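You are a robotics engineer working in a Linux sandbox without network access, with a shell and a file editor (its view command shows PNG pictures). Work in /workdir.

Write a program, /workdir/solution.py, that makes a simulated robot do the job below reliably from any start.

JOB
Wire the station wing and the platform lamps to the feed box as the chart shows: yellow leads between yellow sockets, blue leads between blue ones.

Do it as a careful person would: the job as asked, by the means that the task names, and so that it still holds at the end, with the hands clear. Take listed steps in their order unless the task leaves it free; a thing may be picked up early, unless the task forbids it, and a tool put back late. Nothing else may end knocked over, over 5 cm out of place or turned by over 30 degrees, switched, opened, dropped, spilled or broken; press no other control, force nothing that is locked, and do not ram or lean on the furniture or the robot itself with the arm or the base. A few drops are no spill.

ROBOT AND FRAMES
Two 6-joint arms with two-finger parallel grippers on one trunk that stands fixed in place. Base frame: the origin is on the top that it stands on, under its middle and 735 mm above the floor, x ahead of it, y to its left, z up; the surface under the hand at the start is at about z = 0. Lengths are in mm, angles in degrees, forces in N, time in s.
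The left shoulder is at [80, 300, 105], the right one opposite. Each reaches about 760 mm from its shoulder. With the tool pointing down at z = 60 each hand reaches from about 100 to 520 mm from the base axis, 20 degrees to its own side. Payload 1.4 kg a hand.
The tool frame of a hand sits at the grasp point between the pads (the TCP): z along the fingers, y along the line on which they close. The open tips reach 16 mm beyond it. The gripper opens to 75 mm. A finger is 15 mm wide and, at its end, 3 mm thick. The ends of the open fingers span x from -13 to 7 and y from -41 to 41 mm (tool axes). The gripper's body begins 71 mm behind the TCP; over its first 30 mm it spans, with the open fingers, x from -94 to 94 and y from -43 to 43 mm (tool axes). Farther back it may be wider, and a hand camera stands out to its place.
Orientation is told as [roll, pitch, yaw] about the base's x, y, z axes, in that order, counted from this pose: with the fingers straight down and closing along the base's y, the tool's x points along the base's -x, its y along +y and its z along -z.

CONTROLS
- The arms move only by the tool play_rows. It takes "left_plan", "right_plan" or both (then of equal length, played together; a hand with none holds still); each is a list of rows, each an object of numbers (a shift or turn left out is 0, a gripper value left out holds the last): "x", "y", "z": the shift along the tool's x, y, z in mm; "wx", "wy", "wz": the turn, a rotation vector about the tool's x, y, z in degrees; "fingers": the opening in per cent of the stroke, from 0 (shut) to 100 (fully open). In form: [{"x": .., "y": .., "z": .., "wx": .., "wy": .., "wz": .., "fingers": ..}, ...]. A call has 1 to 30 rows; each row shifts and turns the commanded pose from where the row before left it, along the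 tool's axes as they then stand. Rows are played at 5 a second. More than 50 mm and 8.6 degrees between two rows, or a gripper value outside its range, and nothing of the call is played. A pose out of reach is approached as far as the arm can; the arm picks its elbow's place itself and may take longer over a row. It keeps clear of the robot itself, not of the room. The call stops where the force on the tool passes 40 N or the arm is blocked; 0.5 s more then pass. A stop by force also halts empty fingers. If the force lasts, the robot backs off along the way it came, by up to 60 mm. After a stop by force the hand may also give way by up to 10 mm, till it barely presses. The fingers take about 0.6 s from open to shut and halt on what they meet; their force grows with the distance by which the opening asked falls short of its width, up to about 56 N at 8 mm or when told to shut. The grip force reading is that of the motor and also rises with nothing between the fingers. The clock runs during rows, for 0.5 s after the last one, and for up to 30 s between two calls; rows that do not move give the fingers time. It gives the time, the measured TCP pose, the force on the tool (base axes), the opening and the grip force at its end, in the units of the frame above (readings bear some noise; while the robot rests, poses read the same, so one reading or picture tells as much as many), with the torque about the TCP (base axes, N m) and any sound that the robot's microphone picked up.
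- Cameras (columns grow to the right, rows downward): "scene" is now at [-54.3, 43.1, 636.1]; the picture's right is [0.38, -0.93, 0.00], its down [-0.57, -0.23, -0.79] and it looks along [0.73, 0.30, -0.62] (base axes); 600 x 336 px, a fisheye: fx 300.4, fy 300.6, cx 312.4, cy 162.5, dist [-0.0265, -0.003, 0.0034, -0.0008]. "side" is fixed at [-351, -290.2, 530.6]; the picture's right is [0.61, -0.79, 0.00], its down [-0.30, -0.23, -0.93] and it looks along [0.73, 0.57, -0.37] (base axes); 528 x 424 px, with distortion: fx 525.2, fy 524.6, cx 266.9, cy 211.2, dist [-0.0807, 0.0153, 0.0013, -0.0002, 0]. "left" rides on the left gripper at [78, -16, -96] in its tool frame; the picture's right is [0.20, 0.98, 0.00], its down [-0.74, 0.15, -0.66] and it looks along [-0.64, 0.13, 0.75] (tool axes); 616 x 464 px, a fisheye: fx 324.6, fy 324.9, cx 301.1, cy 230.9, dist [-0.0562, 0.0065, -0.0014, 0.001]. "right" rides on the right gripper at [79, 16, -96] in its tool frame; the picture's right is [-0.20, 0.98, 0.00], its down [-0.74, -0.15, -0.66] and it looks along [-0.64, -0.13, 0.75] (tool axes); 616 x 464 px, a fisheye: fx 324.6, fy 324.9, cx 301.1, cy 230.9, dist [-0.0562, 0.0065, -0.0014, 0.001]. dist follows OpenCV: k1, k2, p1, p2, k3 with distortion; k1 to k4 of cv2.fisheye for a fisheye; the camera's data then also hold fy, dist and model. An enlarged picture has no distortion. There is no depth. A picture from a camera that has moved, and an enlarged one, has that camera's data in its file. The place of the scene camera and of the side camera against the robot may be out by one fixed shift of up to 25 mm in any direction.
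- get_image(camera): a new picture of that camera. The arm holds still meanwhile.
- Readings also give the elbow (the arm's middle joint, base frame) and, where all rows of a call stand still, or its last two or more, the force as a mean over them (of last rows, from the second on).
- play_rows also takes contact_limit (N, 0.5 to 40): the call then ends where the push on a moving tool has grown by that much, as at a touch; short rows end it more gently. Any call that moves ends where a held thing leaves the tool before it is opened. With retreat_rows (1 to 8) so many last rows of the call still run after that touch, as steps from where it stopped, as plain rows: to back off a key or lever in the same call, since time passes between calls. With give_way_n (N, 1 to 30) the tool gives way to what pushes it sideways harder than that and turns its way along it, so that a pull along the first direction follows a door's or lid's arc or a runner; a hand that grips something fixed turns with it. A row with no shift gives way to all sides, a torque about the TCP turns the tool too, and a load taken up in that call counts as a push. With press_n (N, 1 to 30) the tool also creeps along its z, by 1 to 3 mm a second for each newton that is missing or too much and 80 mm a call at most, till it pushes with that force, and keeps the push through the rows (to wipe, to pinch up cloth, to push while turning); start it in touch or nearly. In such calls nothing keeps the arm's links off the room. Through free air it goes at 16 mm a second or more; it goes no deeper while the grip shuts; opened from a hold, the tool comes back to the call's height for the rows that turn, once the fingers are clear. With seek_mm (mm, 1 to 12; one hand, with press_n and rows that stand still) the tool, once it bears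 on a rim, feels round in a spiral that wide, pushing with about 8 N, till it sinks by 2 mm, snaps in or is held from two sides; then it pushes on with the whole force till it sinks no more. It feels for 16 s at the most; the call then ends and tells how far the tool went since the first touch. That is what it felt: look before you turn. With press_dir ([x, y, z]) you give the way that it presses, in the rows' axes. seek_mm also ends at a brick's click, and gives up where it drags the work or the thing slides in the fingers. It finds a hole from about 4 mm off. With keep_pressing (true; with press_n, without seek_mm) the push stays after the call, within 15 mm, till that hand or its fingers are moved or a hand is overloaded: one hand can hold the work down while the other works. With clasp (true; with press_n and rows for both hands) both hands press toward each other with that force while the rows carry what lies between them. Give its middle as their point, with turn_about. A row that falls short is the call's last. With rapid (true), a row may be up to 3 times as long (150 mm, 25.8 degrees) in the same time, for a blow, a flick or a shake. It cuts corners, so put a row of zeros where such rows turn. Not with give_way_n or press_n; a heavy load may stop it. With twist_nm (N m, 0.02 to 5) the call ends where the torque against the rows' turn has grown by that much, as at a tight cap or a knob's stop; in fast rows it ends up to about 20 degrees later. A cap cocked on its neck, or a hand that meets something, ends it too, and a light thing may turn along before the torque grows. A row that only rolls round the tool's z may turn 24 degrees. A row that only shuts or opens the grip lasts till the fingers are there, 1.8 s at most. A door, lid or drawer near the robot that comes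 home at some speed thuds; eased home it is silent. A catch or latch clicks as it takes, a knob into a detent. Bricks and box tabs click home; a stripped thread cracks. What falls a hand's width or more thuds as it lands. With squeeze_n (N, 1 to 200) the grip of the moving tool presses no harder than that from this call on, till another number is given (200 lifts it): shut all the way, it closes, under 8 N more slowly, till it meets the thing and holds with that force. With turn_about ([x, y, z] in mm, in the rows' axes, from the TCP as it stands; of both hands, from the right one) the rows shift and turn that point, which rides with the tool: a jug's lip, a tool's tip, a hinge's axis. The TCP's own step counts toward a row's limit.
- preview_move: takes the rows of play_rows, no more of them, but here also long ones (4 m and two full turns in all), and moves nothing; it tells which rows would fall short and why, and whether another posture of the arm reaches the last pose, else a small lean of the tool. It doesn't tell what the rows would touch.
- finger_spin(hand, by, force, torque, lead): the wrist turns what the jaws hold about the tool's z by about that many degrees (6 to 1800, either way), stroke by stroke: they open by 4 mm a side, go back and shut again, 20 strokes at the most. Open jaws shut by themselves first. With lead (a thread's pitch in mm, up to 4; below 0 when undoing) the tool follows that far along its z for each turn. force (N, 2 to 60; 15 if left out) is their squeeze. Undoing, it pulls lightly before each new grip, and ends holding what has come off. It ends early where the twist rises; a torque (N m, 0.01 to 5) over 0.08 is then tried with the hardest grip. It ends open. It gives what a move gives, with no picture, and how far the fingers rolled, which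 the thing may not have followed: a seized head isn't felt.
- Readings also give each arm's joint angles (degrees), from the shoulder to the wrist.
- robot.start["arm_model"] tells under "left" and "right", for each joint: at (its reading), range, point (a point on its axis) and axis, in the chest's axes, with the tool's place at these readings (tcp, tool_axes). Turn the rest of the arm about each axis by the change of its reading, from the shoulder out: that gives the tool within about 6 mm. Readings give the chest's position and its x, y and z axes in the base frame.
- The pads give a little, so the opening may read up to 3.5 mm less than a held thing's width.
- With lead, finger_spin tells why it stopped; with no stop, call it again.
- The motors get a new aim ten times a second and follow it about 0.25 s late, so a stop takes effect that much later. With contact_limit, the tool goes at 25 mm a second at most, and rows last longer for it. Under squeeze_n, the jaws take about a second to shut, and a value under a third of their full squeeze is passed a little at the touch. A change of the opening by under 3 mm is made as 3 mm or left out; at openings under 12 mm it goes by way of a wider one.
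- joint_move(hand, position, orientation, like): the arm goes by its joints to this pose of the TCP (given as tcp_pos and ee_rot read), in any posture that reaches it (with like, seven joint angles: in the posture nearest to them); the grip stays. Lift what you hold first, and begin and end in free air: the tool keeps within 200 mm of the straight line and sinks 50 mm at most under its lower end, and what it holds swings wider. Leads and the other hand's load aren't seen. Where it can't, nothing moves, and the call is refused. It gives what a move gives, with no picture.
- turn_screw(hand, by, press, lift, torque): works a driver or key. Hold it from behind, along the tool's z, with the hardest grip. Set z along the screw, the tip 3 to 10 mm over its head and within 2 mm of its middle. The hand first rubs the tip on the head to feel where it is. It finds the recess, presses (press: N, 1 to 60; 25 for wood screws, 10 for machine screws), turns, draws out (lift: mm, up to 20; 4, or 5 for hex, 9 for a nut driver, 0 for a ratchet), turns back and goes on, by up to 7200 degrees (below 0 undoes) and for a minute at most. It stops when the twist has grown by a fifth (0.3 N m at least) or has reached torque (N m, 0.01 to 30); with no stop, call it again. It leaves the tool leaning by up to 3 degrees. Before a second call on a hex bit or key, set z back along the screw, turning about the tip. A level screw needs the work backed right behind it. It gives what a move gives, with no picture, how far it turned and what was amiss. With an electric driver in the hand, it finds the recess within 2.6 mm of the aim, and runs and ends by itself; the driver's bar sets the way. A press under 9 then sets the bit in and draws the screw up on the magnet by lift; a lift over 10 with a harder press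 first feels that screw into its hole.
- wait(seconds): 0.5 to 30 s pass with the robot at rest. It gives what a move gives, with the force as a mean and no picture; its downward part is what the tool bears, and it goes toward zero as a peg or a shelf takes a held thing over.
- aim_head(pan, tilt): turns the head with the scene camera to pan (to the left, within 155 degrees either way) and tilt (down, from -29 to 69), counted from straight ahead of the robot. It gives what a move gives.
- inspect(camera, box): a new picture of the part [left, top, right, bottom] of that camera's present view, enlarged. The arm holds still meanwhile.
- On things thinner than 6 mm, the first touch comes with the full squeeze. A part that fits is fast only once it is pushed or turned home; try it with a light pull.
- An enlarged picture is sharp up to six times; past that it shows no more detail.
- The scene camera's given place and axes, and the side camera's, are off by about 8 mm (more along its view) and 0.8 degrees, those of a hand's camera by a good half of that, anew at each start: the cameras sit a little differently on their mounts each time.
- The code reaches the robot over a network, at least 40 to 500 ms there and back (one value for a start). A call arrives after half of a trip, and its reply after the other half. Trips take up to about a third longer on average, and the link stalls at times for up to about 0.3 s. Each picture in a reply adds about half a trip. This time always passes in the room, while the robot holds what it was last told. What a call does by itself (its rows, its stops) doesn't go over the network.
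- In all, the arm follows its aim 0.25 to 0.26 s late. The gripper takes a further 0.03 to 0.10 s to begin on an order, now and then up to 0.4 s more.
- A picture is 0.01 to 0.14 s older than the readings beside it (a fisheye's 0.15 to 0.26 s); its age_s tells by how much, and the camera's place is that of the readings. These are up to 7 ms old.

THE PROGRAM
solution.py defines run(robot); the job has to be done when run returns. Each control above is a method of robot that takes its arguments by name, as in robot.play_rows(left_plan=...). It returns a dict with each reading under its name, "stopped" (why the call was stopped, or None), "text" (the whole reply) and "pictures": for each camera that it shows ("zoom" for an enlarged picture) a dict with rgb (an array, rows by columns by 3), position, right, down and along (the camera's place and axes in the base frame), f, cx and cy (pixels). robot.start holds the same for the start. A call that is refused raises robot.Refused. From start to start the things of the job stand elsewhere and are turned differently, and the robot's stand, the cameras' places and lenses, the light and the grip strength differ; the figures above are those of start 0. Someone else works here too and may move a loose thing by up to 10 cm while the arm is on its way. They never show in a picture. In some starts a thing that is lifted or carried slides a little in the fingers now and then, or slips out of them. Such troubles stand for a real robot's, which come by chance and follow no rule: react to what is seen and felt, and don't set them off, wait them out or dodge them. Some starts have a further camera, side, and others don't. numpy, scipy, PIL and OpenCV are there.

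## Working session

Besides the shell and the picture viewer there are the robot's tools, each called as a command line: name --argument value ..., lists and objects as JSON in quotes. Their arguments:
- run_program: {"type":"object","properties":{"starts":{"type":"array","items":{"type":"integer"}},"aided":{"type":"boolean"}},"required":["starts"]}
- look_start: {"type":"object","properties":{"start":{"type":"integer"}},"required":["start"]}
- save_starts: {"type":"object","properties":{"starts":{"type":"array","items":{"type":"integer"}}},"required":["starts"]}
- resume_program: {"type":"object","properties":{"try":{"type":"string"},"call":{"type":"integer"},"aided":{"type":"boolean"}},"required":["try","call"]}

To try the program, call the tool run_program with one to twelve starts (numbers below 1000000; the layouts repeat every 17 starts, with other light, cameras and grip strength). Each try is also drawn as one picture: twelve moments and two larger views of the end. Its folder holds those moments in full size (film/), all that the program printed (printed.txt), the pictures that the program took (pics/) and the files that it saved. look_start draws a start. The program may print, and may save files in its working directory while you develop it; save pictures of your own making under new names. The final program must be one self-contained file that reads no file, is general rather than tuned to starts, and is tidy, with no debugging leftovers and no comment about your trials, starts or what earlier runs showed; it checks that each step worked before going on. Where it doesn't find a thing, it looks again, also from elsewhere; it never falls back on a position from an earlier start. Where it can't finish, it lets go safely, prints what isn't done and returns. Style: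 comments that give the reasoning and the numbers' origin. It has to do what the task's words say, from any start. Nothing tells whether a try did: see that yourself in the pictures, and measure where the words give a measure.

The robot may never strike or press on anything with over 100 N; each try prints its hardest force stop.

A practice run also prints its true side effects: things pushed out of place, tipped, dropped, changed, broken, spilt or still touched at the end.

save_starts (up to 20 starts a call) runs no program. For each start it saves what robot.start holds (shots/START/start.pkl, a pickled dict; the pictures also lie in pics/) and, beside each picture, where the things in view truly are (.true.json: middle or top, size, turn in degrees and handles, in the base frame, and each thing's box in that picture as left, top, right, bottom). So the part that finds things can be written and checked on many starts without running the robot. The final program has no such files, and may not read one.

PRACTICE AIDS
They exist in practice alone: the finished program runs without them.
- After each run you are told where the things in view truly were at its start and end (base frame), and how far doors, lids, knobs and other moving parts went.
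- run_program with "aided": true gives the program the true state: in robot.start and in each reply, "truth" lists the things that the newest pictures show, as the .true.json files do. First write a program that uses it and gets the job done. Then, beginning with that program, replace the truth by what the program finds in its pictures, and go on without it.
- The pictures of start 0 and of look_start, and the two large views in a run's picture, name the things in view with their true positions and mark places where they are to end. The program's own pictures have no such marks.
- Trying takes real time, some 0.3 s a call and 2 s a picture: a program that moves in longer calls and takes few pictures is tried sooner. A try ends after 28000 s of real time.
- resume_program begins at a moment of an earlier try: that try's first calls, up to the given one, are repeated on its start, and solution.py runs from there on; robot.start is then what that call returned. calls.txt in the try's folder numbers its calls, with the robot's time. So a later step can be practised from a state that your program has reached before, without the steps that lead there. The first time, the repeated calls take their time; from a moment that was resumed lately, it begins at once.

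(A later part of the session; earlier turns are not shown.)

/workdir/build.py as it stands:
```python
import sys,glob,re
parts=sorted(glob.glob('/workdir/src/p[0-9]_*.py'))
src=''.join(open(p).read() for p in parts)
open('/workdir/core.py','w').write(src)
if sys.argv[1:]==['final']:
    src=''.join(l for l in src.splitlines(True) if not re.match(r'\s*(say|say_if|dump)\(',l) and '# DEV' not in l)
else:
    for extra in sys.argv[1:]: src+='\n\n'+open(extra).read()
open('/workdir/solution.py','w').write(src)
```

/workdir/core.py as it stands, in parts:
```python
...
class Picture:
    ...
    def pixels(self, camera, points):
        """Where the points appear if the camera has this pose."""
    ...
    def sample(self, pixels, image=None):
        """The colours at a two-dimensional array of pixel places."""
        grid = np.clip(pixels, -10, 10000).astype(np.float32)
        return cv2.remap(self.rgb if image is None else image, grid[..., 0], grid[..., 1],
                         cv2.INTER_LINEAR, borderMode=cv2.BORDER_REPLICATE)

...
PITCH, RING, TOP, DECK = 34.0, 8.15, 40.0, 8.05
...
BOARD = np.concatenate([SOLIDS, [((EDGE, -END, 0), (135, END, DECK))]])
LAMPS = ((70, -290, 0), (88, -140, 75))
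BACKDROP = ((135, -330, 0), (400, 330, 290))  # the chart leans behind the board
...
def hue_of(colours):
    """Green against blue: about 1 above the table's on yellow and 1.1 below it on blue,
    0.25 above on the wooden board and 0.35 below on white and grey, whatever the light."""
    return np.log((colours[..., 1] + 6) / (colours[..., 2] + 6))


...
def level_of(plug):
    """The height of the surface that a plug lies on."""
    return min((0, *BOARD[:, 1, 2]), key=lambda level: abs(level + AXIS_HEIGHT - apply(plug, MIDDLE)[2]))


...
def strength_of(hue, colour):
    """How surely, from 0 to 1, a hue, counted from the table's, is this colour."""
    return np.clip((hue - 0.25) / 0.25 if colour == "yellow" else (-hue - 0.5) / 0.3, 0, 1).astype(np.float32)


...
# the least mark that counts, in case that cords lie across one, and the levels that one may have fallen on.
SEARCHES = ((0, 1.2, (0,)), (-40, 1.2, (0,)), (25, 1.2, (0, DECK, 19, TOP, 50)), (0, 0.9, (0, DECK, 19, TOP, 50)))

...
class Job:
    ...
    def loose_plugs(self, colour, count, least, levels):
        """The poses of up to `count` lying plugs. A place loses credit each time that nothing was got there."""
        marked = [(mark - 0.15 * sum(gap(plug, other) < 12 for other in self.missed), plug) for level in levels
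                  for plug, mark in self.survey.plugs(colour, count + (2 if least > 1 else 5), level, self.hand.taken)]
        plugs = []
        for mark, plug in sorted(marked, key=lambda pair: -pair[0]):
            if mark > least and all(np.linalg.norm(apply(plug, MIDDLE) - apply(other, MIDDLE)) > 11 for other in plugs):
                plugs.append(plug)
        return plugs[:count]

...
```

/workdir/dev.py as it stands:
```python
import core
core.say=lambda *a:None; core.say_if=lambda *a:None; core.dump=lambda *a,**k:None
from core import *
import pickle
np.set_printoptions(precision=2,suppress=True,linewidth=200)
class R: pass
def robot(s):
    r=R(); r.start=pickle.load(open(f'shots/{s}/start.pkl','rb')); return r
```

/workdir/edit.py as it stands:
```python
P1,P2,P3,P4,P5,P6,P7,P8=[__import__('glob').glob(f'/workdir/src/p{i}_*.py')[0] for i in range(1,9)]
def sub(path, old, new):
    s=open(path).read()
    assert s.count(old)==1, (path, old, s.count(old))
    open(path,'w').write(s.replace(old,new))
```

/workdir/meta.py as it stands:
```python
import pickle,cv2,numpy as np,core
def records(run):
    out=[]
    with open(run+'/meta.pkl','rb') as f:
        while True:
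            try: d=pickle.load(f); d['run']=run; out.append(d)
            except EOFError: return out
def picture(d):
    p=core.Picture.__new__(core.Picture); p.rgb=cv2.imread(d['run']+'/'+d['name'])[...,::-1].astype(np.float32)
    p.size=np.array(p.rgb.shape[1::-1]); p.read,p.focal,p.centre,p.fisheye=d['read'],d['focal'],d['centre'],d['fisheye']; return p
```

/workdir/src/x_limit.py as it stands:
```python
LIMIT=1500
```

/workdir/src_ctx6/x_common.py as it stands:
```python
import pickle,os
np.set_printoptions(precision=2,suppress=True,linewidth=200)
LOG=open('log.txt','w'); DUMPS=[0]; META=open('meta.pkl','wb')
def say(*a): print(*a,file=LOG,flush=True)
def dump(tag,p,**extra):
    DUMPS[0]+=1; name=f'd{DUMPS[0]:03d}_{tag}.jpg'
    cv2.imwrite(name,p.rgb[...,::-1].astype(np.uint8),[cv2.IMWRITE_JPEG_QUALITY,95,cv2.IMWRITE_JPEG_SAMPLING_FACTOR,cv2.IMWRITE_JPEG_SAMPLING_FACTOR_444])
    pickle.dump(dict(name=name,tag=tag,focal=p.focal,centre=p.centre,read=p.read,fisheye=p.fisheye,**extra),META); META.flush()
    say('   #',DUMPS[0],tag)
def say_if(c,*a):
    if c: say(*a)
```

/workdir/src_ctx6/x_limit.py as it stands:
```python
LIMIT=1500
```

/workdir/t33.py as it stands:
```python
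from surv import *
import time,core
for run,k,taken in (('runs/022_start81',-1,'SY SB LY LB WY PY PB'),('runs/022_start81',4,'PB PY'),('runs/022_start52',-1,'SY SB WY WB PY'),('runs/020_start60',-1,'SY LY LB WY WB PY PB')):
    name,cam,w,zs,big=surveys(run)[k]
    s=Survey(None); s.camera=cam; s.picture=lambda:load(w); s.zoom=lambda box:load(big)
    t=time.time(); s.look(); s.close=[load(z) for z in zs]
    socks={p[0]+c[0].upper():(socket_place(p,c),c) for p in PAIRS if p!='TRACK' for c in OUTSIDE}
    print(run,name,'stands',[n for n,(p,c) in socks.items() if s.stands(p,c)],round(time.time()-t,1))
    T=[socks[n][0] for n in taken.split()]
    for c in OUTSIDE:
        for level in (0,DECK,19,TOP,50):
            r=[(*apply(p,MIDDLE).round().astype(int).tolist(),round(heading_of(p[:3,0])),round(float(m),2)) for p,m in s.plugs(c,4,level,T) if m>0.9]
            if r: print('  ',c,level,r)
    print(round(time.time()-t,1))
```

```bash
cd /workdir && cat > t34.py <<'E'
from dev import *
import meta,glob
for run in sorted(glob.glob('runs/02[02]_*')):
    R=[r for r in meta.records(run) if r['tag']=='survey']; r=R[0]; p=meta.picture(r); cam=r['camera']
    h=hue_of(cv2.GaussianBlur(p.rgb,(0,0),0.8)).astype(np.float32)
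    def at(xs,ys,z): 
        g=np.array([[(x,y,z) for x in xs] for y in ys],float); return p.sample(p.pixels(cam,g),h).ravel()
    t=at(range(-200,-40,3),range(-200,200,3),5); t0=np.median(t)
    w=np.r_[at(range(-22,130,2),range(-305,-300,1),8),at(range(-22,40,2),range(-170,-120,2),8),at(range(-22,0,2),range(140,170,2),8)]
    print(run[5:],round(float(t0),2),'table',np.percentile(t-t0,[15,85]),'wood',np.percentile(w-t0,[50,90,98]),'yellow',np.percentile(t-t0,99.5).round(2),'blue',np.percentile(t-t0,0.4).round(2))
E
python3 t34.py
```

```text
020_start49 0.28 table [-0.04  0.03] wood [0.13 0.17 0.2 ] yellow 0.96 blue -0.94
020_start51 0.27 table [-0.03  0.03] wood [0.13 0.2  0.63] yellow 0.99 blue -0.97
020_start55 0.25 table [-0.04  0.03] wood [0.15 0.18 0.21] yellow 0.97 blue -0.96
020_start58 0.22 table [-0.04  0.04] wood [0.14 0.17 0.19] yellow 0.81 blue -0.88
020_start60 0.3 table [-0.02  0.03] wood [0.14 0.17 0.2 ] yellow 0.87 blue -0.95
020_start64 0.27 table [-0.05  0.03] wood [0.14 0.18 0.21] yellow 0.95 blue -0.98
022_start52 0.27 table [-0.04  0.04] wood [0.14 0.18 0.22] yellow 0.97 blue -0.96
022_start53 0.27 table [-0.03  0.03] wood [0.13 0.17 0.2 ] yellow 0.94 blue -0.95
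022_start62 0.26 table [-0.03  0.02] wood [0.13 0.17 0.2 ] yellow 0.9 blue -0.95
022_start63 0.25 table [-0.04  0.03] wood [0.15 0.19 0.22] yellow 0.97 blue -0.96
022_start67 0.22 table [-0.04  0.04] wood [0.13 0.17 0.2 ] yellow 0.86 blue -0.9
022_start72 0.23 table [-0.04  0.04] wood [0.16 0.2  0.22] yellow 0.97 blue -0.93
022_start77 0.22 table [-0.03  0.04] wood [0.14 0.18 0.22] yellow 0.86 blue -0.94
022_start81 0.25 table [-0.04  0.03] wood [0.14 0.18 0.21] yellow 0.95 blue -0.98
```

```bash
cd /workdir && python3 - <<'E'
from edit import *
sub(P4,'''    return np.clip((hue - 0.25) / 0.25 if colour == "yellow" else (-hue - 0.5) / 0.3, 0, 1).astype(np.float32)''','''    return np.clip((hue - 0.38 if colour == "yellow" else -hue - 0.45) / 0.3, 0, 1).astype(np.float32)''')
sub(P2,'''    """Green against blue: about 1 above the table's on yellow and 1.1 below it on blue,
    0.25 above on the wooden board and 0.35 below on white and grey, whatever the light."""''','''    """Green against blue: about 0.95 above the table's on yellow and as much below it on blue,
    0.2 above on the wooden board and 0.35 below on white and grey, whatever the light."""''')
sub(P8,'''SEARCHES = ((0, 1.2, (0,)), (-40, 1.2, (0,)), (25, 1.2, (0, DECK, 19, TOP, 50)), (0, 0.9, (0, DECK, 19, TOP, 50)))''',
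'''SEARCHES = ((0, 1.35, LEVELS[:1]), (-40, 1.35, LEVELS), (25, 1.15, LEVELS[:1]), (0, 0.95, LEVELS))''')
sub(P2,'''LAMPS = ((70''','''LEVELS = (0, DECK, 19, TOP, 50)  # the tops that a plug could come to lie on
LAMPS = ((70''')
sub(P4,'min((0, *BOARD[:, 1, 2]), key','min(LEVELS, key')
sub(P8,'count + (2 if least > 1 else 5)','count + (1 if least > 1.3 else 4)')
E
python3 build.py src/x_common.py src/x_limit.py; sed -i 's/m>0.9/m>1.0/' t33.py; python3 t33.py
```

```text
runs/022_start81 d128_survey.jpg stands ['SB', 'SY', 'LB', 'LY', 'WY', 'PB', 'PY'] 0.6
   blue 0 [(-105, 121, 5, -70, 1.39)]
   blue 8.05 [(61, 80, 14, -103, 1.0)]
   yellow 0 [(-24, 283, 6, 66, 1.23), (-26, -163, 6, 107, 1.06)]
   yellow 8.05 [(-29, 270, 14, 66, 1.24), (-27, -179, 14, -78, 1.11), (68, 171, 13, 84, 1.04), (60, 115, 14, -98, 1.21)]
14.2
runs/022_start81 d046_survey.jpg stands ['PB', 'PY'] 0.6
   blue 0 [(-94, 28, 5, 115, 1.77), (-107, 120, 6, -53, 1.64), (-76, 146, 5, -51, 1.71)]
   yellow 0 [(-92, -117, 5, 142, 1.85), (-217, 92, 6, -67, 1.86), (-180, 108, 6, -67, 1.85)]
   yellow 8.05 [(49, -161, 12, 92, 1.12)]
   yellow 40.0 [(30, -181, 44, 91, 1.04)]
14.8
runs/022_start52 d202_survey.jpg stands ['SB', 'SY', 'WB', 'WY', 'PY'] 0.6
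   blue 0 [(-190, -88, 5, 114, 1.9)]
   blue 8.05 [(50, -211, 14, 138, 1.3), (65, 86, 14, 101, 1.04)]
   blue 19 [(44, -217, 25, 138, 1.29)]
   blue 40.0 [(32, -228, 46, 140, 1.24)]
   blue 50 [(41, 41, 55, 100, 1.05), (50, 18, 56, -80, 1.03)]
   yellow 0 [(-60, -73, 6, 99, 1.9)]
   yellow 8.05 [(43, -171, 14, 91, 1.25), (46, -186, 14, -96, 1.15)]
   yellow 40.0 [(27, -188, 46, 93, 1.17), (29, -202, 46, -90, 1.05)]
15.6
runs/020_start60 d172_survey.jpg stands ['SY', 'LB', 'LY', 'WB', 'WY', 'PB', 'PY'] 0.6
   blue 8.05 [(2, 165, 14, -154, 1.7)]
   blue 50 [(24, -40, 55, 81, 1.04)]
   yellow 0 [(-24, -169, 6, -73, 1.06)]
   yellow 8.05 [(-28, -174, 14, -73, 1.04)]
15.1
```

run_program --starts '[86,89,92,94,96,98,100,101]'

```text
start 86: the program ran to its end; ended at 1242 s after 869 calls; force stops 1, the hardest at 45 N; side effects: none; picture: runs/023_start86/film.png
truly, at the start (base frame, mm): yellow lead middle [569.0, 508.0, 2.0]; yellow plug middle [450.0, 409.0, 6.0], turned 137.0 degrees; yellow plug middle [480.0, 382.0, 6.0], turned 137.0 degrees; yellow lead middle [291.0, 66.0, 3.0]; yellow plug middle [369.0, 181.0, 6.0], turned 164.0 degrees; yellow plug middle [407.0, 171.0, 6.0], turned 164.0 degrees; blue lead middle [578.0, 371.0, 2.0]; blue plug middle [473.0, 276.0, 6.0], turned 114.0 degrees; blue plug middle [486.0, 241.0, 6.0], turned 122.0 degrees; blue lead middle [258.0, 116.0, 2.0]; blue plug middle [294.0, 266.0, 6.0], turned 159.0 degrees; blue plug middle [331.0, 252.0, 6.0], turned 159.0 degrees; scatter jar middle [543.0, -168.0, 396.0], turned -147.0 degrees; wiring chart middle [665.0, 34.0, 133.0], turned -135.0 degrees; model goods van middle [556.0, -153.0, 527.0], turned 43.0 degrees; scatter jar middle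 [618.0, -93.0, 396.0], turned -138.0 degrees
truly, at the end (base frame, mm): yellow lead middle [543.0, 292.0, 52.0]; yellow plug middle [445.0, 147.0, 52.0], turned -64.0 degrees; yellow plug middle [653.0, 354.0, 52.0], turned 53.0 degrees; yellow lead middle [408.0, 142.0, 54.0]; yellow plug middle [556.0, 258.0, 52.0], turned -136.0 degrees; yellow plug middle [349.0, 50.0, 52.0], turned -137.0 degrees; blue lead middle [529.0, 280.0, 48.0]; blue plug middle [421.0, 123.0, 52.0], turned 86.0 degrees; blue plug middle [629.0, 330.0, 58.0], turned 85.0 degrees; blue lead middle [373.0, 142.0, 44.0]; blue plug middle [532.0, 233.0, 52.0], turned -130.0 degrees; blue plug middle [325.0, 26.0, 52.0], turned -134.0 degrees; scatter jar middle [543.0, -168.0, 396.0], turned -147.0 degrees; model goods van middle [556.0, -153.0, 527.0], turned 43.0 degrees; scatter jar middle [618.0, -93.0, 396.0], turned -138.0 degrees
Not plugged in: blue at STATION WING

start 89: the program ran to its end; ended at 1241 s after 858 calls; force stops 5, the hardest at 44 N; side effects: none; picture: runs/023_start89/film.png
truly, at the start (base frame, mm): yellow lead middle [261.0, 655.0, 2.0]; yellow plug middle [225.0, 504.0, 6.0], turned 174.0 degrees; yellow plug middle [265.0, 500.0, 6.0], turned 174.0 degrees; yellow lead middle [347.0, 164.0, 2.0]; yellow plug middle [333.0, 308.0, 6.0], turned -163.0 degrees; yellow plug middle [372.0, 319.0, 6.0], turned -163.0 degrees; blue lead middle [350.0, 573.0, 2.0]; blue plug middle [339.0, 439.0, 6.0], turned 149.0 degrees; blue plug middle [352.0, 418.0, 6.0], turned 142.0 degrees; blue lead middle [205.0, 195.0, 2.0]; blue plug middle [198.0, 349.0, 6.0], turned 175.0 degrees; blue plug middle [237.0, 346.0, 6.0], turned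 175.0 degrees
truly, at the end (base frame, mm): yellow lead middle [414.0, 467.0, 63.0]; yellow plug middle [411.0, 319.0, 52.0], turned 130.0 degrees; yellow plug middle [411.0, 612.0, 52.0], turned 96.0 degrees; yellow lead middle [367.0, 292.0, 64.0]; yellow plug middle [411.0, 475.0, 52.0], turned -81.0 degrees; yellow plug middle [411.0, 182.0, 52.0], turned -89.0 degrees; blue lead middle [349.0, 580.0, 44.0]; blue plug middle [376.0, 475.0, 19.0], turned 131.0 degrees; blue plug middle [411.0, 578.0, 52.0], turned 60.0 degrees; blue lead middle [393.0, 278.0, 50.0]; blue plug middle [411.0, 441.0, 52.0], turned -62.0 degrees; blue plug middle [411.0, 148.0, 52.0], turned -84.0 degrees; scatter jar middle [703.0, 271.0, 396.0], turned -93.0 degrees; scatter jar middle [703.0, 377.0, 396.0], turned -84.0 degrees; model goods van middle [702.0, 323.0, 527.0], turned 90.0 degrees; scatter jar middle [703.0, 165.0, 396.0], turned -102.0 degrees
Not plugged in: blue at WING

start 92: the program ran to its end; ended at 936 s after 541 calls; force stops 0; side effects: none; picture: runs/023_start92/film.png
truly, at the start (base frame, mm): yellow lead middle [250.0, 306.0, 2.0]; yellow plug middle [179.0, 169.0, 6.0], turned 160.0 degrees; yellow plug middle [216.0, 156.0, 6.0], turned 160.0 degrees; yellow lead middle [338.0, -89.0, 2.0]; yellow plug middle [299.0, 50.0, 6.0], turned -153.0 degrees; yellow plug middle [335.0, 69.0, 6.0], turned -153.0 degrees; blue lead middle [341.0, 318.0, 2.0]; blue plug middle [287.0, 173.0, 6.0], turned 167.0 degrees; blue plug middle [326.0, 164.0, 6.0], turned 167.0 degrees; blue lead middle [128.0, -75.0, 2.0]; blue plug middle [197.0, 63.0, 6.0], turned 146.0 degrees; blue plug middle [230.0, 40.0, 6.0], turned 146.0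 degrees; wiring chart middle [635.0, 29.0, 133.0], turned -90.0 degrees; scatter jar middle [703.0, 265.0, 396.0], turned -102.0 degrees; scatter jar middle [703.0, 371.0, 396.0], turned -93.0 degrees; scatter jar middle [703.0, 159.0, 396.0], turned -75.0 degrees
truly, at the end (base frame, mm): yellow lead middle [396.0, 193.0, 64.0]; yellow plug middle [411.0, 19.0, 52.0], turned 81.0 degrees; yellow plug middle [411.0, 312.0, 52.0], turned 85.0 degrees; yellow lead middle [384.0, -17.0, 57.0]; yellow plug middle [411.0, 175.0, 52.0], turned -131.0 degrees; yellow plug middle [411.0, -118.0, 52.0], turned -88.0 degrees; blue lead middle [394.0, 173.0, 63.0]; blue plug middle [411.0, -15.0, 52.0], turned 86.0 degrees; blue plug middle [411.0, 278.0, 52.0], turned 92.0 degrees; blue lead middle [367.0, -32.0, 46.0]; blue plug middle [411.0, 141.0, 52.0], turned -156.0 degrees; blue plug middle [411.0, -152.0, 52.0], turned -94.0 degrees; scatter jar middle [703.0, 265.0, 396.0], turned -102.0 degrees; scatter jar middle [703.0, -135.0, 396.0], turned -102.0 degrees; model goods van middle [702.0, 299.0, 527.0], turned 88.0 degrees; scatter jar middle [703.0, 371.0, 396.0], turned -93.0 degrees
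All eight plugs are home.

start 94: the program ran to its end; ended at 890 s after 763 calls; force stops 0; side effects: none; picture: runs/023_start94/film.png
truly, at the start (base frame, mm): yellow lead middle [517.0, 423.0, 2.0]; yellow plug middle [367.0, 383.0, 6.0], turned 112.0 degrees; yellow plug middle [383.0, 347.0, 6.0], turned 112.0 degrees; yellow lead middle [251.0, 59.0, 2.0]; yellow plug middle [361.0, 168.0, 6.0], turned 127.0 degrees; yellow plug middle [385.0, 136.0, 6.0], turned 127.0 degrees; blue lead middle [640.0, 383.0, 16.0]; blue plug middle [509.0, 322.0, 6.0], turned 131.0 degrees; blue plug middle [536.0, 291.0, 6.0], turned 131.0 degrees; blue lead middle [194.0, 199.0, 2.0]; blue plug middle [294.0, 317.0, 6.0], turned 132.0 degrees; blue plug middle [321.0, 287.0, 6.0], turned 132.0 degrees; scatter jar middle [543.0, -168.0, 396.0], turned -147.0 degrees; wiring chart middle [648.0, 31.0, 133.0], turned -135.0 degrees; model goods van middle [556.0, -153.0, 527.0], turned 43.0 degrees; scatter jar middle [618.0, -93.0, 396.0], turned -138.0 degrees
truly, at the end (base frame, mm): yellow lead middle [541.0, 307.0, 51.0]; yellow plug middle [446.0, 147.0, 52.0], turned 86.0 degrees; yellow plug middle [653.0, 354.0, 52.0], turned 51.0 degrees; yellow lead middle [415.0, 137.0, 63.0]; yellow plug middle [556.0, 258.0, 52.0], turned -105.0 degrees; yellow plug middle [349.0, 50.0, 52.0], turned -134.0 degrees; blue lead middle [559.0, 273.0, 63.0]; blue plug middle [421.0, 123.0, 52.0], turned 85.0 degrees; blue plug middle [629.0, 330.0, 52.0], turned 97.0 degrees; blue lead middle [399.0, 120.0, 66.0]; blue plug middle [532.0, 233.0, 52.0], turned -69.0 degrees; blue plug middle [325.0, 26.0, 52.0], turned -135.0 degrees;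 scatter jar middle [543.0, -168.0, 396.0], turned -147.0 degrees; model goods van middle [556.0, -153.0, 527.0], turned 43.0 degrees; scatter jar middle [618.0, -93.0, 396.0], turned -138.0 degrees
All eight plugs are home.

start 96: the program ran to its end; ended at 617 s after 534 calls; force stops 0; side effects: none; picture: runs/023_start96/film.png
truly, at the start (base frame, mm): yellow lead middle [560.0, 513.0, 2.0]; yellow plug middle [458.0, 396.0, 6.0], turned 146.0 degrees; yellow plug middle [491.0, 374.0, 6.0], turned 146.0 degrees; yellow lead middle [219.0, 123.0, 2.0]; yellow plug middle [362.0, 183.0, 6.0], turned 105.0 degrees; yellow plug middle [372.0, 144.0, 6.0], turned 105.0 degrees; blue lead middle [532.0, 394.0, 2.0]; blue plug middle [402.0, 309.0, 6.0], turned 131.0 degrees; blue plug middle [428.0, 279.0, 6.0], turned 131.0 degrees; blue lead middle [217.0, 255.0, 2.0]; blue plug middle [324.0, 367.0, 6.0], turned 129.0 degrees; blue plug middle [349.0, 336.0, 6.0], turned 129.0 degrees; scatter jar middle [543.0, -168.0, 396.0], turned -147.0 degrees; wiring chart middle [649.0, 28.0, 133.0], turned -135.0 degrees; model goods van middle [556.0, -153.0, 527.0], turned 43.0 degrees; scatter jar middle [618.0, -93.0, 396.0], turned -138.0 degrees
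truly, at the end (base frame, mm): yellow lead middle [551.0, 292.0, 52.0]; yellow plug middle [446.0, 147.0, 52.0], turned 25.0 degrees; yellow plug middle [653.0, 354.0, 52.0], turned 57.0 degrees; yellow lead middle [421.0, 148.0, 64.0]; yellow plug middle [556.0, 258.0, 52.0], turned -73.0 degrees; yellow plug middle [349.0, 50.0, 52.0], turned -132.0 degrees; blue lead middle [536.0, 282.0, 54.0]; blue plug middle [421.0, 123.0, 52.0], turned 86.0 degrees; blue plug middle [629.0, 330.0, 52.0], turned 46.0 degrees; blue lead middle [396.0, 125.0, 62.0]; blue plug middle [532.0, 233.0, 52.0], turned -131.0 degrees; blue plug middle [325.0, 26.0, 52.0], turned -132.0 degrees; scatter jar middle [543.0, -168.0, 396.0], turned -147.0 degrees; model goods van middle [556.0, -153.0, 527.0], turned 43.0 degrees; scatter jar middle [618.0, -93.0, 396.0], turned -138.0 degrees
All eight plugs are home.

start 98: the program ran to its end; ended at 828 s after 680 calls; force stops 0; side effects: none; picture: runs/023_start98/film.png
truly, at the start (base frame, mm): yellow lead middle [475.0, 542.0, 2.0]; yellow plug middle [400.0, 407.0, 6.0], turned 158.0 degrees; yellow plug middle [437.0, 392.0, 6.0], turned 158.0 degrees; yellow lead middle [265.0, 55.0, 2.0]; yellow plug middle [350.0, 159.0, 6.0], turned 165.0 degrees; yellow plug middle [389.0, 149.0, 6.0], turned 165.0 degrees; blue lead middle [537.0, 498.0, 2.0]; blue plug middle [498.0, 348.0, 6.0], turned 173.0 degrees; blue plug middle [538.0, 344.0, 6.0], turned 173.0 degrees; blue lead middle [352.0, 187.0, 2.0]; blue plug middle [444.0, 279.0, 6.0], turned 162.0 degrees; blue plug middle [482.0, 267.0, 6.0], turned 162.0 degrees; scatter jar middle [543.0, -168.0, 396.0], turned -147.0 degrees;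 wiring chart middle [648.0, 31.0, 133.0], turned -135.0 degrees; model goods van middle [556.0, -153.0, 527.0], turned 43.0 degrees; scatter jar middle [618.0, -93.0, 396.0], turned -138.0 degrees
truly, at the end (base frame, mm): yellow lead middle [554.0, 292.0, 53.0]; yellow plug middle [446.0, 147.0, 52.0], turned 25.0 degrees; yellow plug middle [653.0, 354.0, 52.0], turned 46.0 degrees; yellow lead middle [418.0, 146.0, 61.0]; yellow plug middle [556.0, 258.0, 52.0], turned -137.0 degrees; yellow plug middle [349.0, 50.0, 52.0], turned -141.0 degrees; blue lead middle [537.0, 282.0, 53.0]; blue plug middle [421.0, 123.0, 52.0], turned 86.0 degrees; blue plug middle [629.0, 330.0, 52.0], turned 46.0 degrees; blue lead middle [402.0, 127.0, 63.0]; blue plug middle [532.0, 233.0, 52.0], turned -137.0 degrees; blue plug middle [325.0, 26.0, 52.0], turned -134.0 degrees; scatter jar middle [543.0, -168.0, 396.0], turned -147.0 degrees; model goods van middle [556.0, -153.0, 527.0], turned 43.0 degrees; scatter jar middle [618.0, -93.0, 396.0], turned -138.0 degrees
All eight plugs are home.

start 100: the program ran to its end; ended at 1030 s after 841 calls; force stops 0; side effects: none; picture: runs/023_start100/film.png
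truly, at the start (base frame, mm): yellow lead middle [547.0, 475.0, 2.0]; yellow plug middle [414.0, 396.0, 6.0], turned 129.0 degrees; yellow plug middle [439.0, 364.0, 6.0], turned 129.0 degrees; yellow lead middle [344.0, 161.0, 4.0]; yellow plug middle [390.0, 303.0, 6.0], turned 154.0 degrees; yellow plug middle [426.0, 285.0, 6.0], turned 154.0 degrees; blue lead middle [631.0, 432.0, 2.0]; blue plug middle [514.0, 347.0, 6.0], turned 115.0 degrees; blue plug middle [531.0, 311.0, 6.0], turned 115.0 degrees; blue lead middle [297.0, 101.0, 2.0]; blue plug middle [402.0, 214.0, 6.0], turned 129.0 degrees; blue plug middle [428.0, 183.0, 6.0], turned 129.0 degrees; scatter jar middle [543.0, -168.0, 396.0], turned -147.0 degrees; wiring chart middle [629.0, 0.0, 133.0], turned -134.0 degrees; model goods van middle [556.0, -153.0, 527.0], turned 43.0 degrees; scatter jar middle [618.0, -93.0, 396.0], turned -138.0 degrees
truly, at the end (base frame, mm): yellow lead middle [531.0, 295.0, 46.0]; yellow plug middle [446.0, 147.0, 52.0], turned -60.0 degrees; yellow plug middle [653.0, 354.0, 52.0], turned 57.0 degrees; yellow lead middle [415.0, 154.0, 58.0]; yellow plug middle [555.0, 258.0, 52.0], turned 172.0 degrees; yellow plug middle [349.0, 50.0, 52.0], turned -140.0 degrees; blue lead middle [549.0, 277.0, 62.0]; blue plug middle [421.0, 123.0, 52.0], turned 0.0 degrees; blue plug middle [629.0, 330.0, 52.0], turned 50.0 degrees; blue lead middle [401.0, 114.0, 63.0]; blue plug middle [532.0, 234.0, 52.0], turned -108.0 degrees; blue plug middle [325.0, 26.0, 52.0], turned -136.0 degrees; scatter jar middle [543.0, -168.0, 396.0], turned -147.0 degrees; model goods van middle [556.0, -153.0, 527.0], turned 43.0 degrees; scatter jar middle [618.0, -93.0,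 396.0], turned -138.0 degrees
All eight plugs are home.

start 101: the program ran to its end; ended at 894 s after 638 calls; force stops 0; side effects: none; picture: runs/023_start101/film.png
truly, at the start (base frame, mm): yellow lead middle [304.0, 286.0, 3.0]; yellow plug middle [206.0, 166.0, 6.0], turned 150.0 degrees; yellow plug middle [241.0, 146.0, 6.0], turned 149.0 degrees; yellow lead middle [292.0, -198.0, 2.0]; yellow plug middle [299.0, -44.0, 6.0], turned 170.0 degrees; yellow plug middle [339.0, -51.0, 6.0], turned 170.0 degrees; blue lead middle [277.0, 314.0, 3.0]; blue plug middle [315.0, 164.0, 6.0], turned -159.0 degrees; blue plug middle [353.0, 178.0, 6.0], turned -161.0 degrees; blue lead middle [158.0, -70.0, 2.0]; blue plug middle [201.0, 78.0, 6.0], turned 157.0 degrees; blue plug middle [237.0, 62.0, 6.0], turned 157.0 degrees; wiring chart middle [636.0, 80.0, 133.0], turned -90.0 degrees; scatter jar middle [703.0, 265.0, 396.0], turned -102.0 degrees; scatter jar middle [703.0, 371.0, 396.0], turned -93.0 degrees; scatter jar middle [703.0, 159.0, 396.0], turned -75.0 degrees
truly, at the end (base frame, mm): yellow lead middle [381.0, 173.0, 67.0]; yellow plug middle [411.0, 19.0, 52.0], turned 87.0 degrees; yellow plug middle [411.0, 312.0, 52.0], turned 83.0 degrees; yellow lead middle [392.0, -22.0, 58.0]; yellow plug middle [411.0, 175.0, 52.0], turned -132.0 degrees; yellow plug middle [411.0, -118.0, 52.0], turned -90.0 degrees; blue lead middle [393.0, 170.0, 57.0]; blue plug middle [411.0, -15.0, 52.0], turned 124.0 degrees; blue plug middle [411.0, 278.0, 52.0], turned 88.0 degrees; blue lead middle [378.0, -33.0, 46.0]; blue plug middle [411.0, 141.0, 52.0], turned -130.0 degrees; blue plug middle [411.0, -152.0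, 52.0], turned -88.0 degrees; scatter jar middle [703.0, 265.0, 396.0], turned -102.0 degrees; scatter jar middle [703.0, 371.0, 396.0], turned -93.0 degrees; model goods van middle [702.0, 299.0, 527.0], turned 88.0 degrees; scatter jar middle [703.0, 159.0, 396.0], turned -75.0 degrees
Not plugged in: yellow at STATION WING
```

```bash
cd /workdir; cat > brief.py <<'E'
import sys,re
for d in sys.argv[1:]:
    print('==',d); out=[]
    for l in open(d+'/log.txt'):
        s=re.sub(r'\s+',' ',l.strip()).replace('. ',' ').replace('.]',']').replace('[ ','[')
        if s.startswith('PLUG'):
            w=s.split(' ',2); out.append(w[1][0]+' '+re.sub(r'STATION WING','STAT',w[2]).replace('PLATFORM','PLAT').replace('False','F').replace('True','REV').replace('34.0','34'))
        elif not out: continue
        elif s.startswith('FINAL'): out.append(s)
        elif s.startswith('HEARD') and 'snap' not in s: out[-1]+=' |'+s[:50]
        elif s.startswith(('TURN','REGRIP','NUDGE','TROUBLE','STOPPED','SOCKET','INSERTED','SEAT','NOTE','MISSED','STANDS')):
            if s.startswith('NOTE anchored'): s='anch'
            if s.startswith('STOPPED'): s='STOP '+s.split('): ')[-1][4:16]
            out[-1]+=' |'+s.replace('TROUBLE the','!').replace('SOCKET','S').replace('INSERTED','IN').replace('REGRIP at','RG').replace('NOTE ','').replace('True','T').replace('False','F')[:8 if s.startswith('NUDGE') else 36]
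    print('\n'.join(out))
E
python3 brief.py runs/023_start86 runs/023_start89 runs/023_start101
```

```text
== runs/023_start86
b STAT [-38 36 6] -103 (-25, F, 2) -0.4 28.4 |NUDGE 12
y PLAT [-43 -74 6] 119 (34, REV, 2) 3.7 65.9 |TURN to [-110 0 6] 129
b STAT [-54 36 6] -114 (-25, F, -2) 2.0 112.7 |NUDGE 9 
y PLAT [-111 5 5] 130 (15, F, 0) 8.2 155.1 |RG [-170 20 6] 130 |S -197.8 0 |MISSED [1.98 -0.45 -1.64] |! plug has slid in the fingers
b STAT [-53 35 6] -116 (-25, F, 0) 5.7 254.2 |RG [-230 -20 6] -96 |S 197.8 0 |MISSED [4.47 2.82 -11.46] |! plug has slid in the fingers |STOP force on the |anch |unseen blue STATION WING
y STAT [-146 130 6] -67 (15, F, 0) 8.2 370.7 |RG [-190 60 6] -57 |S 231.8 5 |IN T 14.0 466.2 |unseen blue STATION WING
b PLAT [-154 -70 6] 113 (34, F, 0) 17.8 470.1 |S -231.8 0 |IN T 14.0 544.0 |unseen blue STATION WING
y PLAT [-157 -2 5] 146 (15, F, 0) 18.0 547.8 |RG [-190 0 6] 146 |S -197.8 0 |IN T 14.1 623.7 |unseen blue STATION WING
y WING [-190 122 6] -110 (5, F, 0) 20.0 627.6 |RG [-110 100 6] -50 |! plug does not sit well in the fing |unseen blue STATION WING
y WING [-113 98 5] -71 (15, F, 0) 20.0 691.9 |RG [-130 100 6] -51 |S -60.95 40 |! plug has slid in the fingers |unseen blue STATION WING
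y WING [-143 97 6] -75 (15, F, 0) 20.0 778.7 |RG [-150 80 6] -55 |S -60.95 40 |IN T 13.6 880.9 |unseen blue STATION WING
b WING [-81 35 6] -102 (15, F, 0) 12.1 884.8 |RG [-70 0 6] -72 |S -94.95 40 |IN T 13.7 972.6 |unseen blue STATION WING
b LAMPS [-191 -88 5] 114 (34, F, 0) 20.0 976.2 |S 60.95 0 |IN T 13.8 1043.2 |STANDS 60.95 0.65 |unseen blue STATION WING
y LAMPS [-72 -79 5] 120 (-25, F, -2) 20.0 1046.8 |RG [-130 -60 6] 120 |! plug does not sit well in the fing |STANDS 60.95 0.64 |unseen blue STATION WING
y LAMPS [-127 -50 5] 121 (34, F, 0) 9.2 1119.2 |RG [-150 -20 6] 121 |S 94.95 0 |IN T 13.4 1207.4 |STANDS 60.95 0.66 |unseen blue STATION WING |search 1 |STANDS 60.95 0.65 |search 2 |STANDS 60.95 0.66 |unseen blue STATION WING |search 3 |STANDS 60.95 0.66
FINAL [('Sb', 0.0), ('Wb', 13.7), ('Lb', 13.8), ('Pb', 14.0), ('Sy', 14.0), ('Wy', 13.6), ('Ly', 13.4), ('Py', 14.1)]
== runs/023_start89
y PLAT [-39 -63 6] 107 (-25, F, -2) -0.6 33.2 |NUDGE 12
b STAT [-57 39 6] -128 (-25, F, -2) 3.0 68.3 |RG [-130 20 6] -108 |S 197.8 0 |! plug in the fingers is not clearly
y PLAT [-56 -63 5] 109 (-15, F, 2) 3.2 158.7 |RG [-130 -60 6] 109 |S -197.8 0 |IN T 13.8 237.4
b STAT [-134 18 6] -130 (15, F, 0) 12.6 241.0 |RG [-130 -20 6] -90 |! plug does not sit well in the fing
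y STAT [-147 122 6] -94 (15, F, 0) 17.6 304.2 |RG [-230 100 6] -94 |S 231.8 0 |IN T 13.5 381.3
b STAT [-132 -19 6] -120 (15, F, 0) 14.3 385.5 |RG [-130 -60 6] -100 |! plug does not sit well in the fing
b PLAT [-174 -37 6] 86 (34, F, 0) 16.3 446.0 |S -231.8 0 |IN T 13.7 510.2
b STAT [-131 -59 6] -110 (34, F, -2) 5.1 513.8 |S 197.8 0 |IN F 14.1 589.9
y WING [-184 126 6] -115 (15, F, 0) 20.0 594.0 |RG [-170 100 6] -95 |S -60.95 40 |IN T 13.8 678.1
b WING [-41 29 5] -104 (-25, F, 2) 1.7 681.7 |NUDGE 12 |STOP force on the
b WING [-33 29 6] -111 (-25, F, 2) -1.9 737.8 |NUDGE 20 |anch |STOP force on the
b LAMPS [-210 -37 5] 123 (34, F, 0) 20.0 789.6 |anch |S 60.95 0 |IN T 13.8 853.1
b WING [-35 46 6] -119 (-25, F, 2) -2.0 856.6 |NUDGE 20 |STOP force on the |! hand met something over the plug |anch |STANDS 60.95 0.52
y LAMPS [-78 -76 5] 103 (15, F, 0) 8.9 897.4 |RG [-110 -40 6] 103 |S 94.95 0 |IN T 13.8 974.5
b WING [-36 42 6] -112 (-15, F, 2) -2.5 978.5 |NUDGE 20 |STOP force on the |! hand met something over the plug |anch |STANDS 60.95 0.57
b WING [-36 41 6] -111 (-15, F, 2) -2.5 1012.4 |NUDGE 20 |! plug is not clearly seen |STOP force on the |STANDS 197.8 0.0 |STANDS 231.8 0.0 |unseen blue STATION WING |unseen yellow STATION WING
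b WING [-23 106 6] -132 (-25, F, 2) -3.9 1048.2 |NUDGE 15 |anch |! plug is not clearly seen
b WING [-23 106 6] -132 (-25, F, 2) -3.9 1072.4 |NUDGE 15 |! plug is not clearly seen
b WING [-23 106 6] -132 (-25, F, 2) -3.8 1094.9 |NUDGE 15 |! plug is not clearly seen
b WING [-23 106 6] -132 (-25, F, 2) -3.8 1117.2 |NUDGE 15 |! plug is not clearly seen
b WING [-23 106 6] -132 (-25, F, 2) -3.9 1139.5 |NUDGE 15 |! plug is not clearly seen
b WING [-24 106 6] -133 (-25, F, 2) -3.9 1162.1 |NUDGE 15 |! plug is not clearly seen
b WING [-23 106 6] -132 (-25, F, 2) -3.9 1184.7 |NUDGE 15 |! plug is not clearly seen |search 1 |search 2 |search 3
FINAL [('Sb', 14.1), ('Wb', 0.0), ('Lb', 13.8), ('Pb', 13.7), ('Sy', 13.5), ('Wy', 13.8), ('Ly', 13.8), ('Py', 13.8)]
== runs/023_start101
b STAT [-59 101 5] -71 (34, F, 0) 15.5 31.3 |S 197.8 0 |IN T 14.1 96.1
y PLAT [-73 -134 5] 78 (-5, F, 0) 18.6 100.0 |RG [-130 -60 6] 58 |S -197.8 0 |IN T 13.5 192.7
b PLAT [-175 -21 5] 67 (34, F, 0) 18.1 197.5 |S -231.8 0 |IN T 13.6 263.4
y STAT [-169 67 5] -123 (34, F, 0) 7.7 268.5 |S 231.8 0 |IN T 13.8 343.9
b LAMPS [-205 -9 5] 122 (15, F, 0) 20.0 347.8 |RG [-210 40 6] 122 |S 60.95 -40 |IN T 13.8 432.3
y LAMPS [-114 -116 5] 94 (5, F, 0) 20.0 435.9 |RG [-110 -80 6] 54 |S 94.95 -40 |IN T 13.8 527.0
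y WING [-202 89 6] -116 (34, F, 0) 20.0 530.8 |S -60.95 0 |IN T 13.7 595.1
b WING [-59 87 6] -121 (34, REV, 2) 13.1 599.1 |! plug is not in the fingers
b WING [-53 88 6] -119 (-25, F, -2) 2.9 642.5 |RG [-150 120 6] -119 |STOP held thing l |! plug is not in the fingers |anch
b WING [-103 81 6] -136 (-25, F, 0) 20.0 703.3 |RG [-170 40 6] -136 |S -94.95 0 |IN T 14.5 796.5 |STANDS 197.8 0.47 |STANDS 231.8 0.37 |unseen yellow STATION WING |search 1 |STANDS 197.8 0.47 |STANDS 231.8 0.37 |unseen yellow STATION WING |search 2 |STANDS 197.8 0.48 |STANDS 231.8 0.37 |unseen yellow STATION WING |search 3 |STANDS 197.8 0.47 |STANDS 231.8 0.37
y STAT [3 234 46] -151 (-25, F, 2) 2.3 829.3 |! plug is not clearly seen |STANDS 197.8 0.47 |STANDS 231.8 0.37 |unseen yellow STATION WING |search 1 |STANDS 197.8 0.47 |STANDS 231.8 0.38 |unseen yellow STATION WING |search 2 |STANDS 197.8 0.47 |STANDS 231.8 0.37 |unseen yellow STATION WING |search 3 |STANDS 197.8 0.47 |STANDS 231.8 0.37
FINAL [('Sb', 14.1), ('Wb', 14.5), ('Lb', 13.8), ('Pb', 13.6), ('Sy', 13.8), ('Wy', 13.7), ('Ly', 13.8), ('Py', 13.5)]
```

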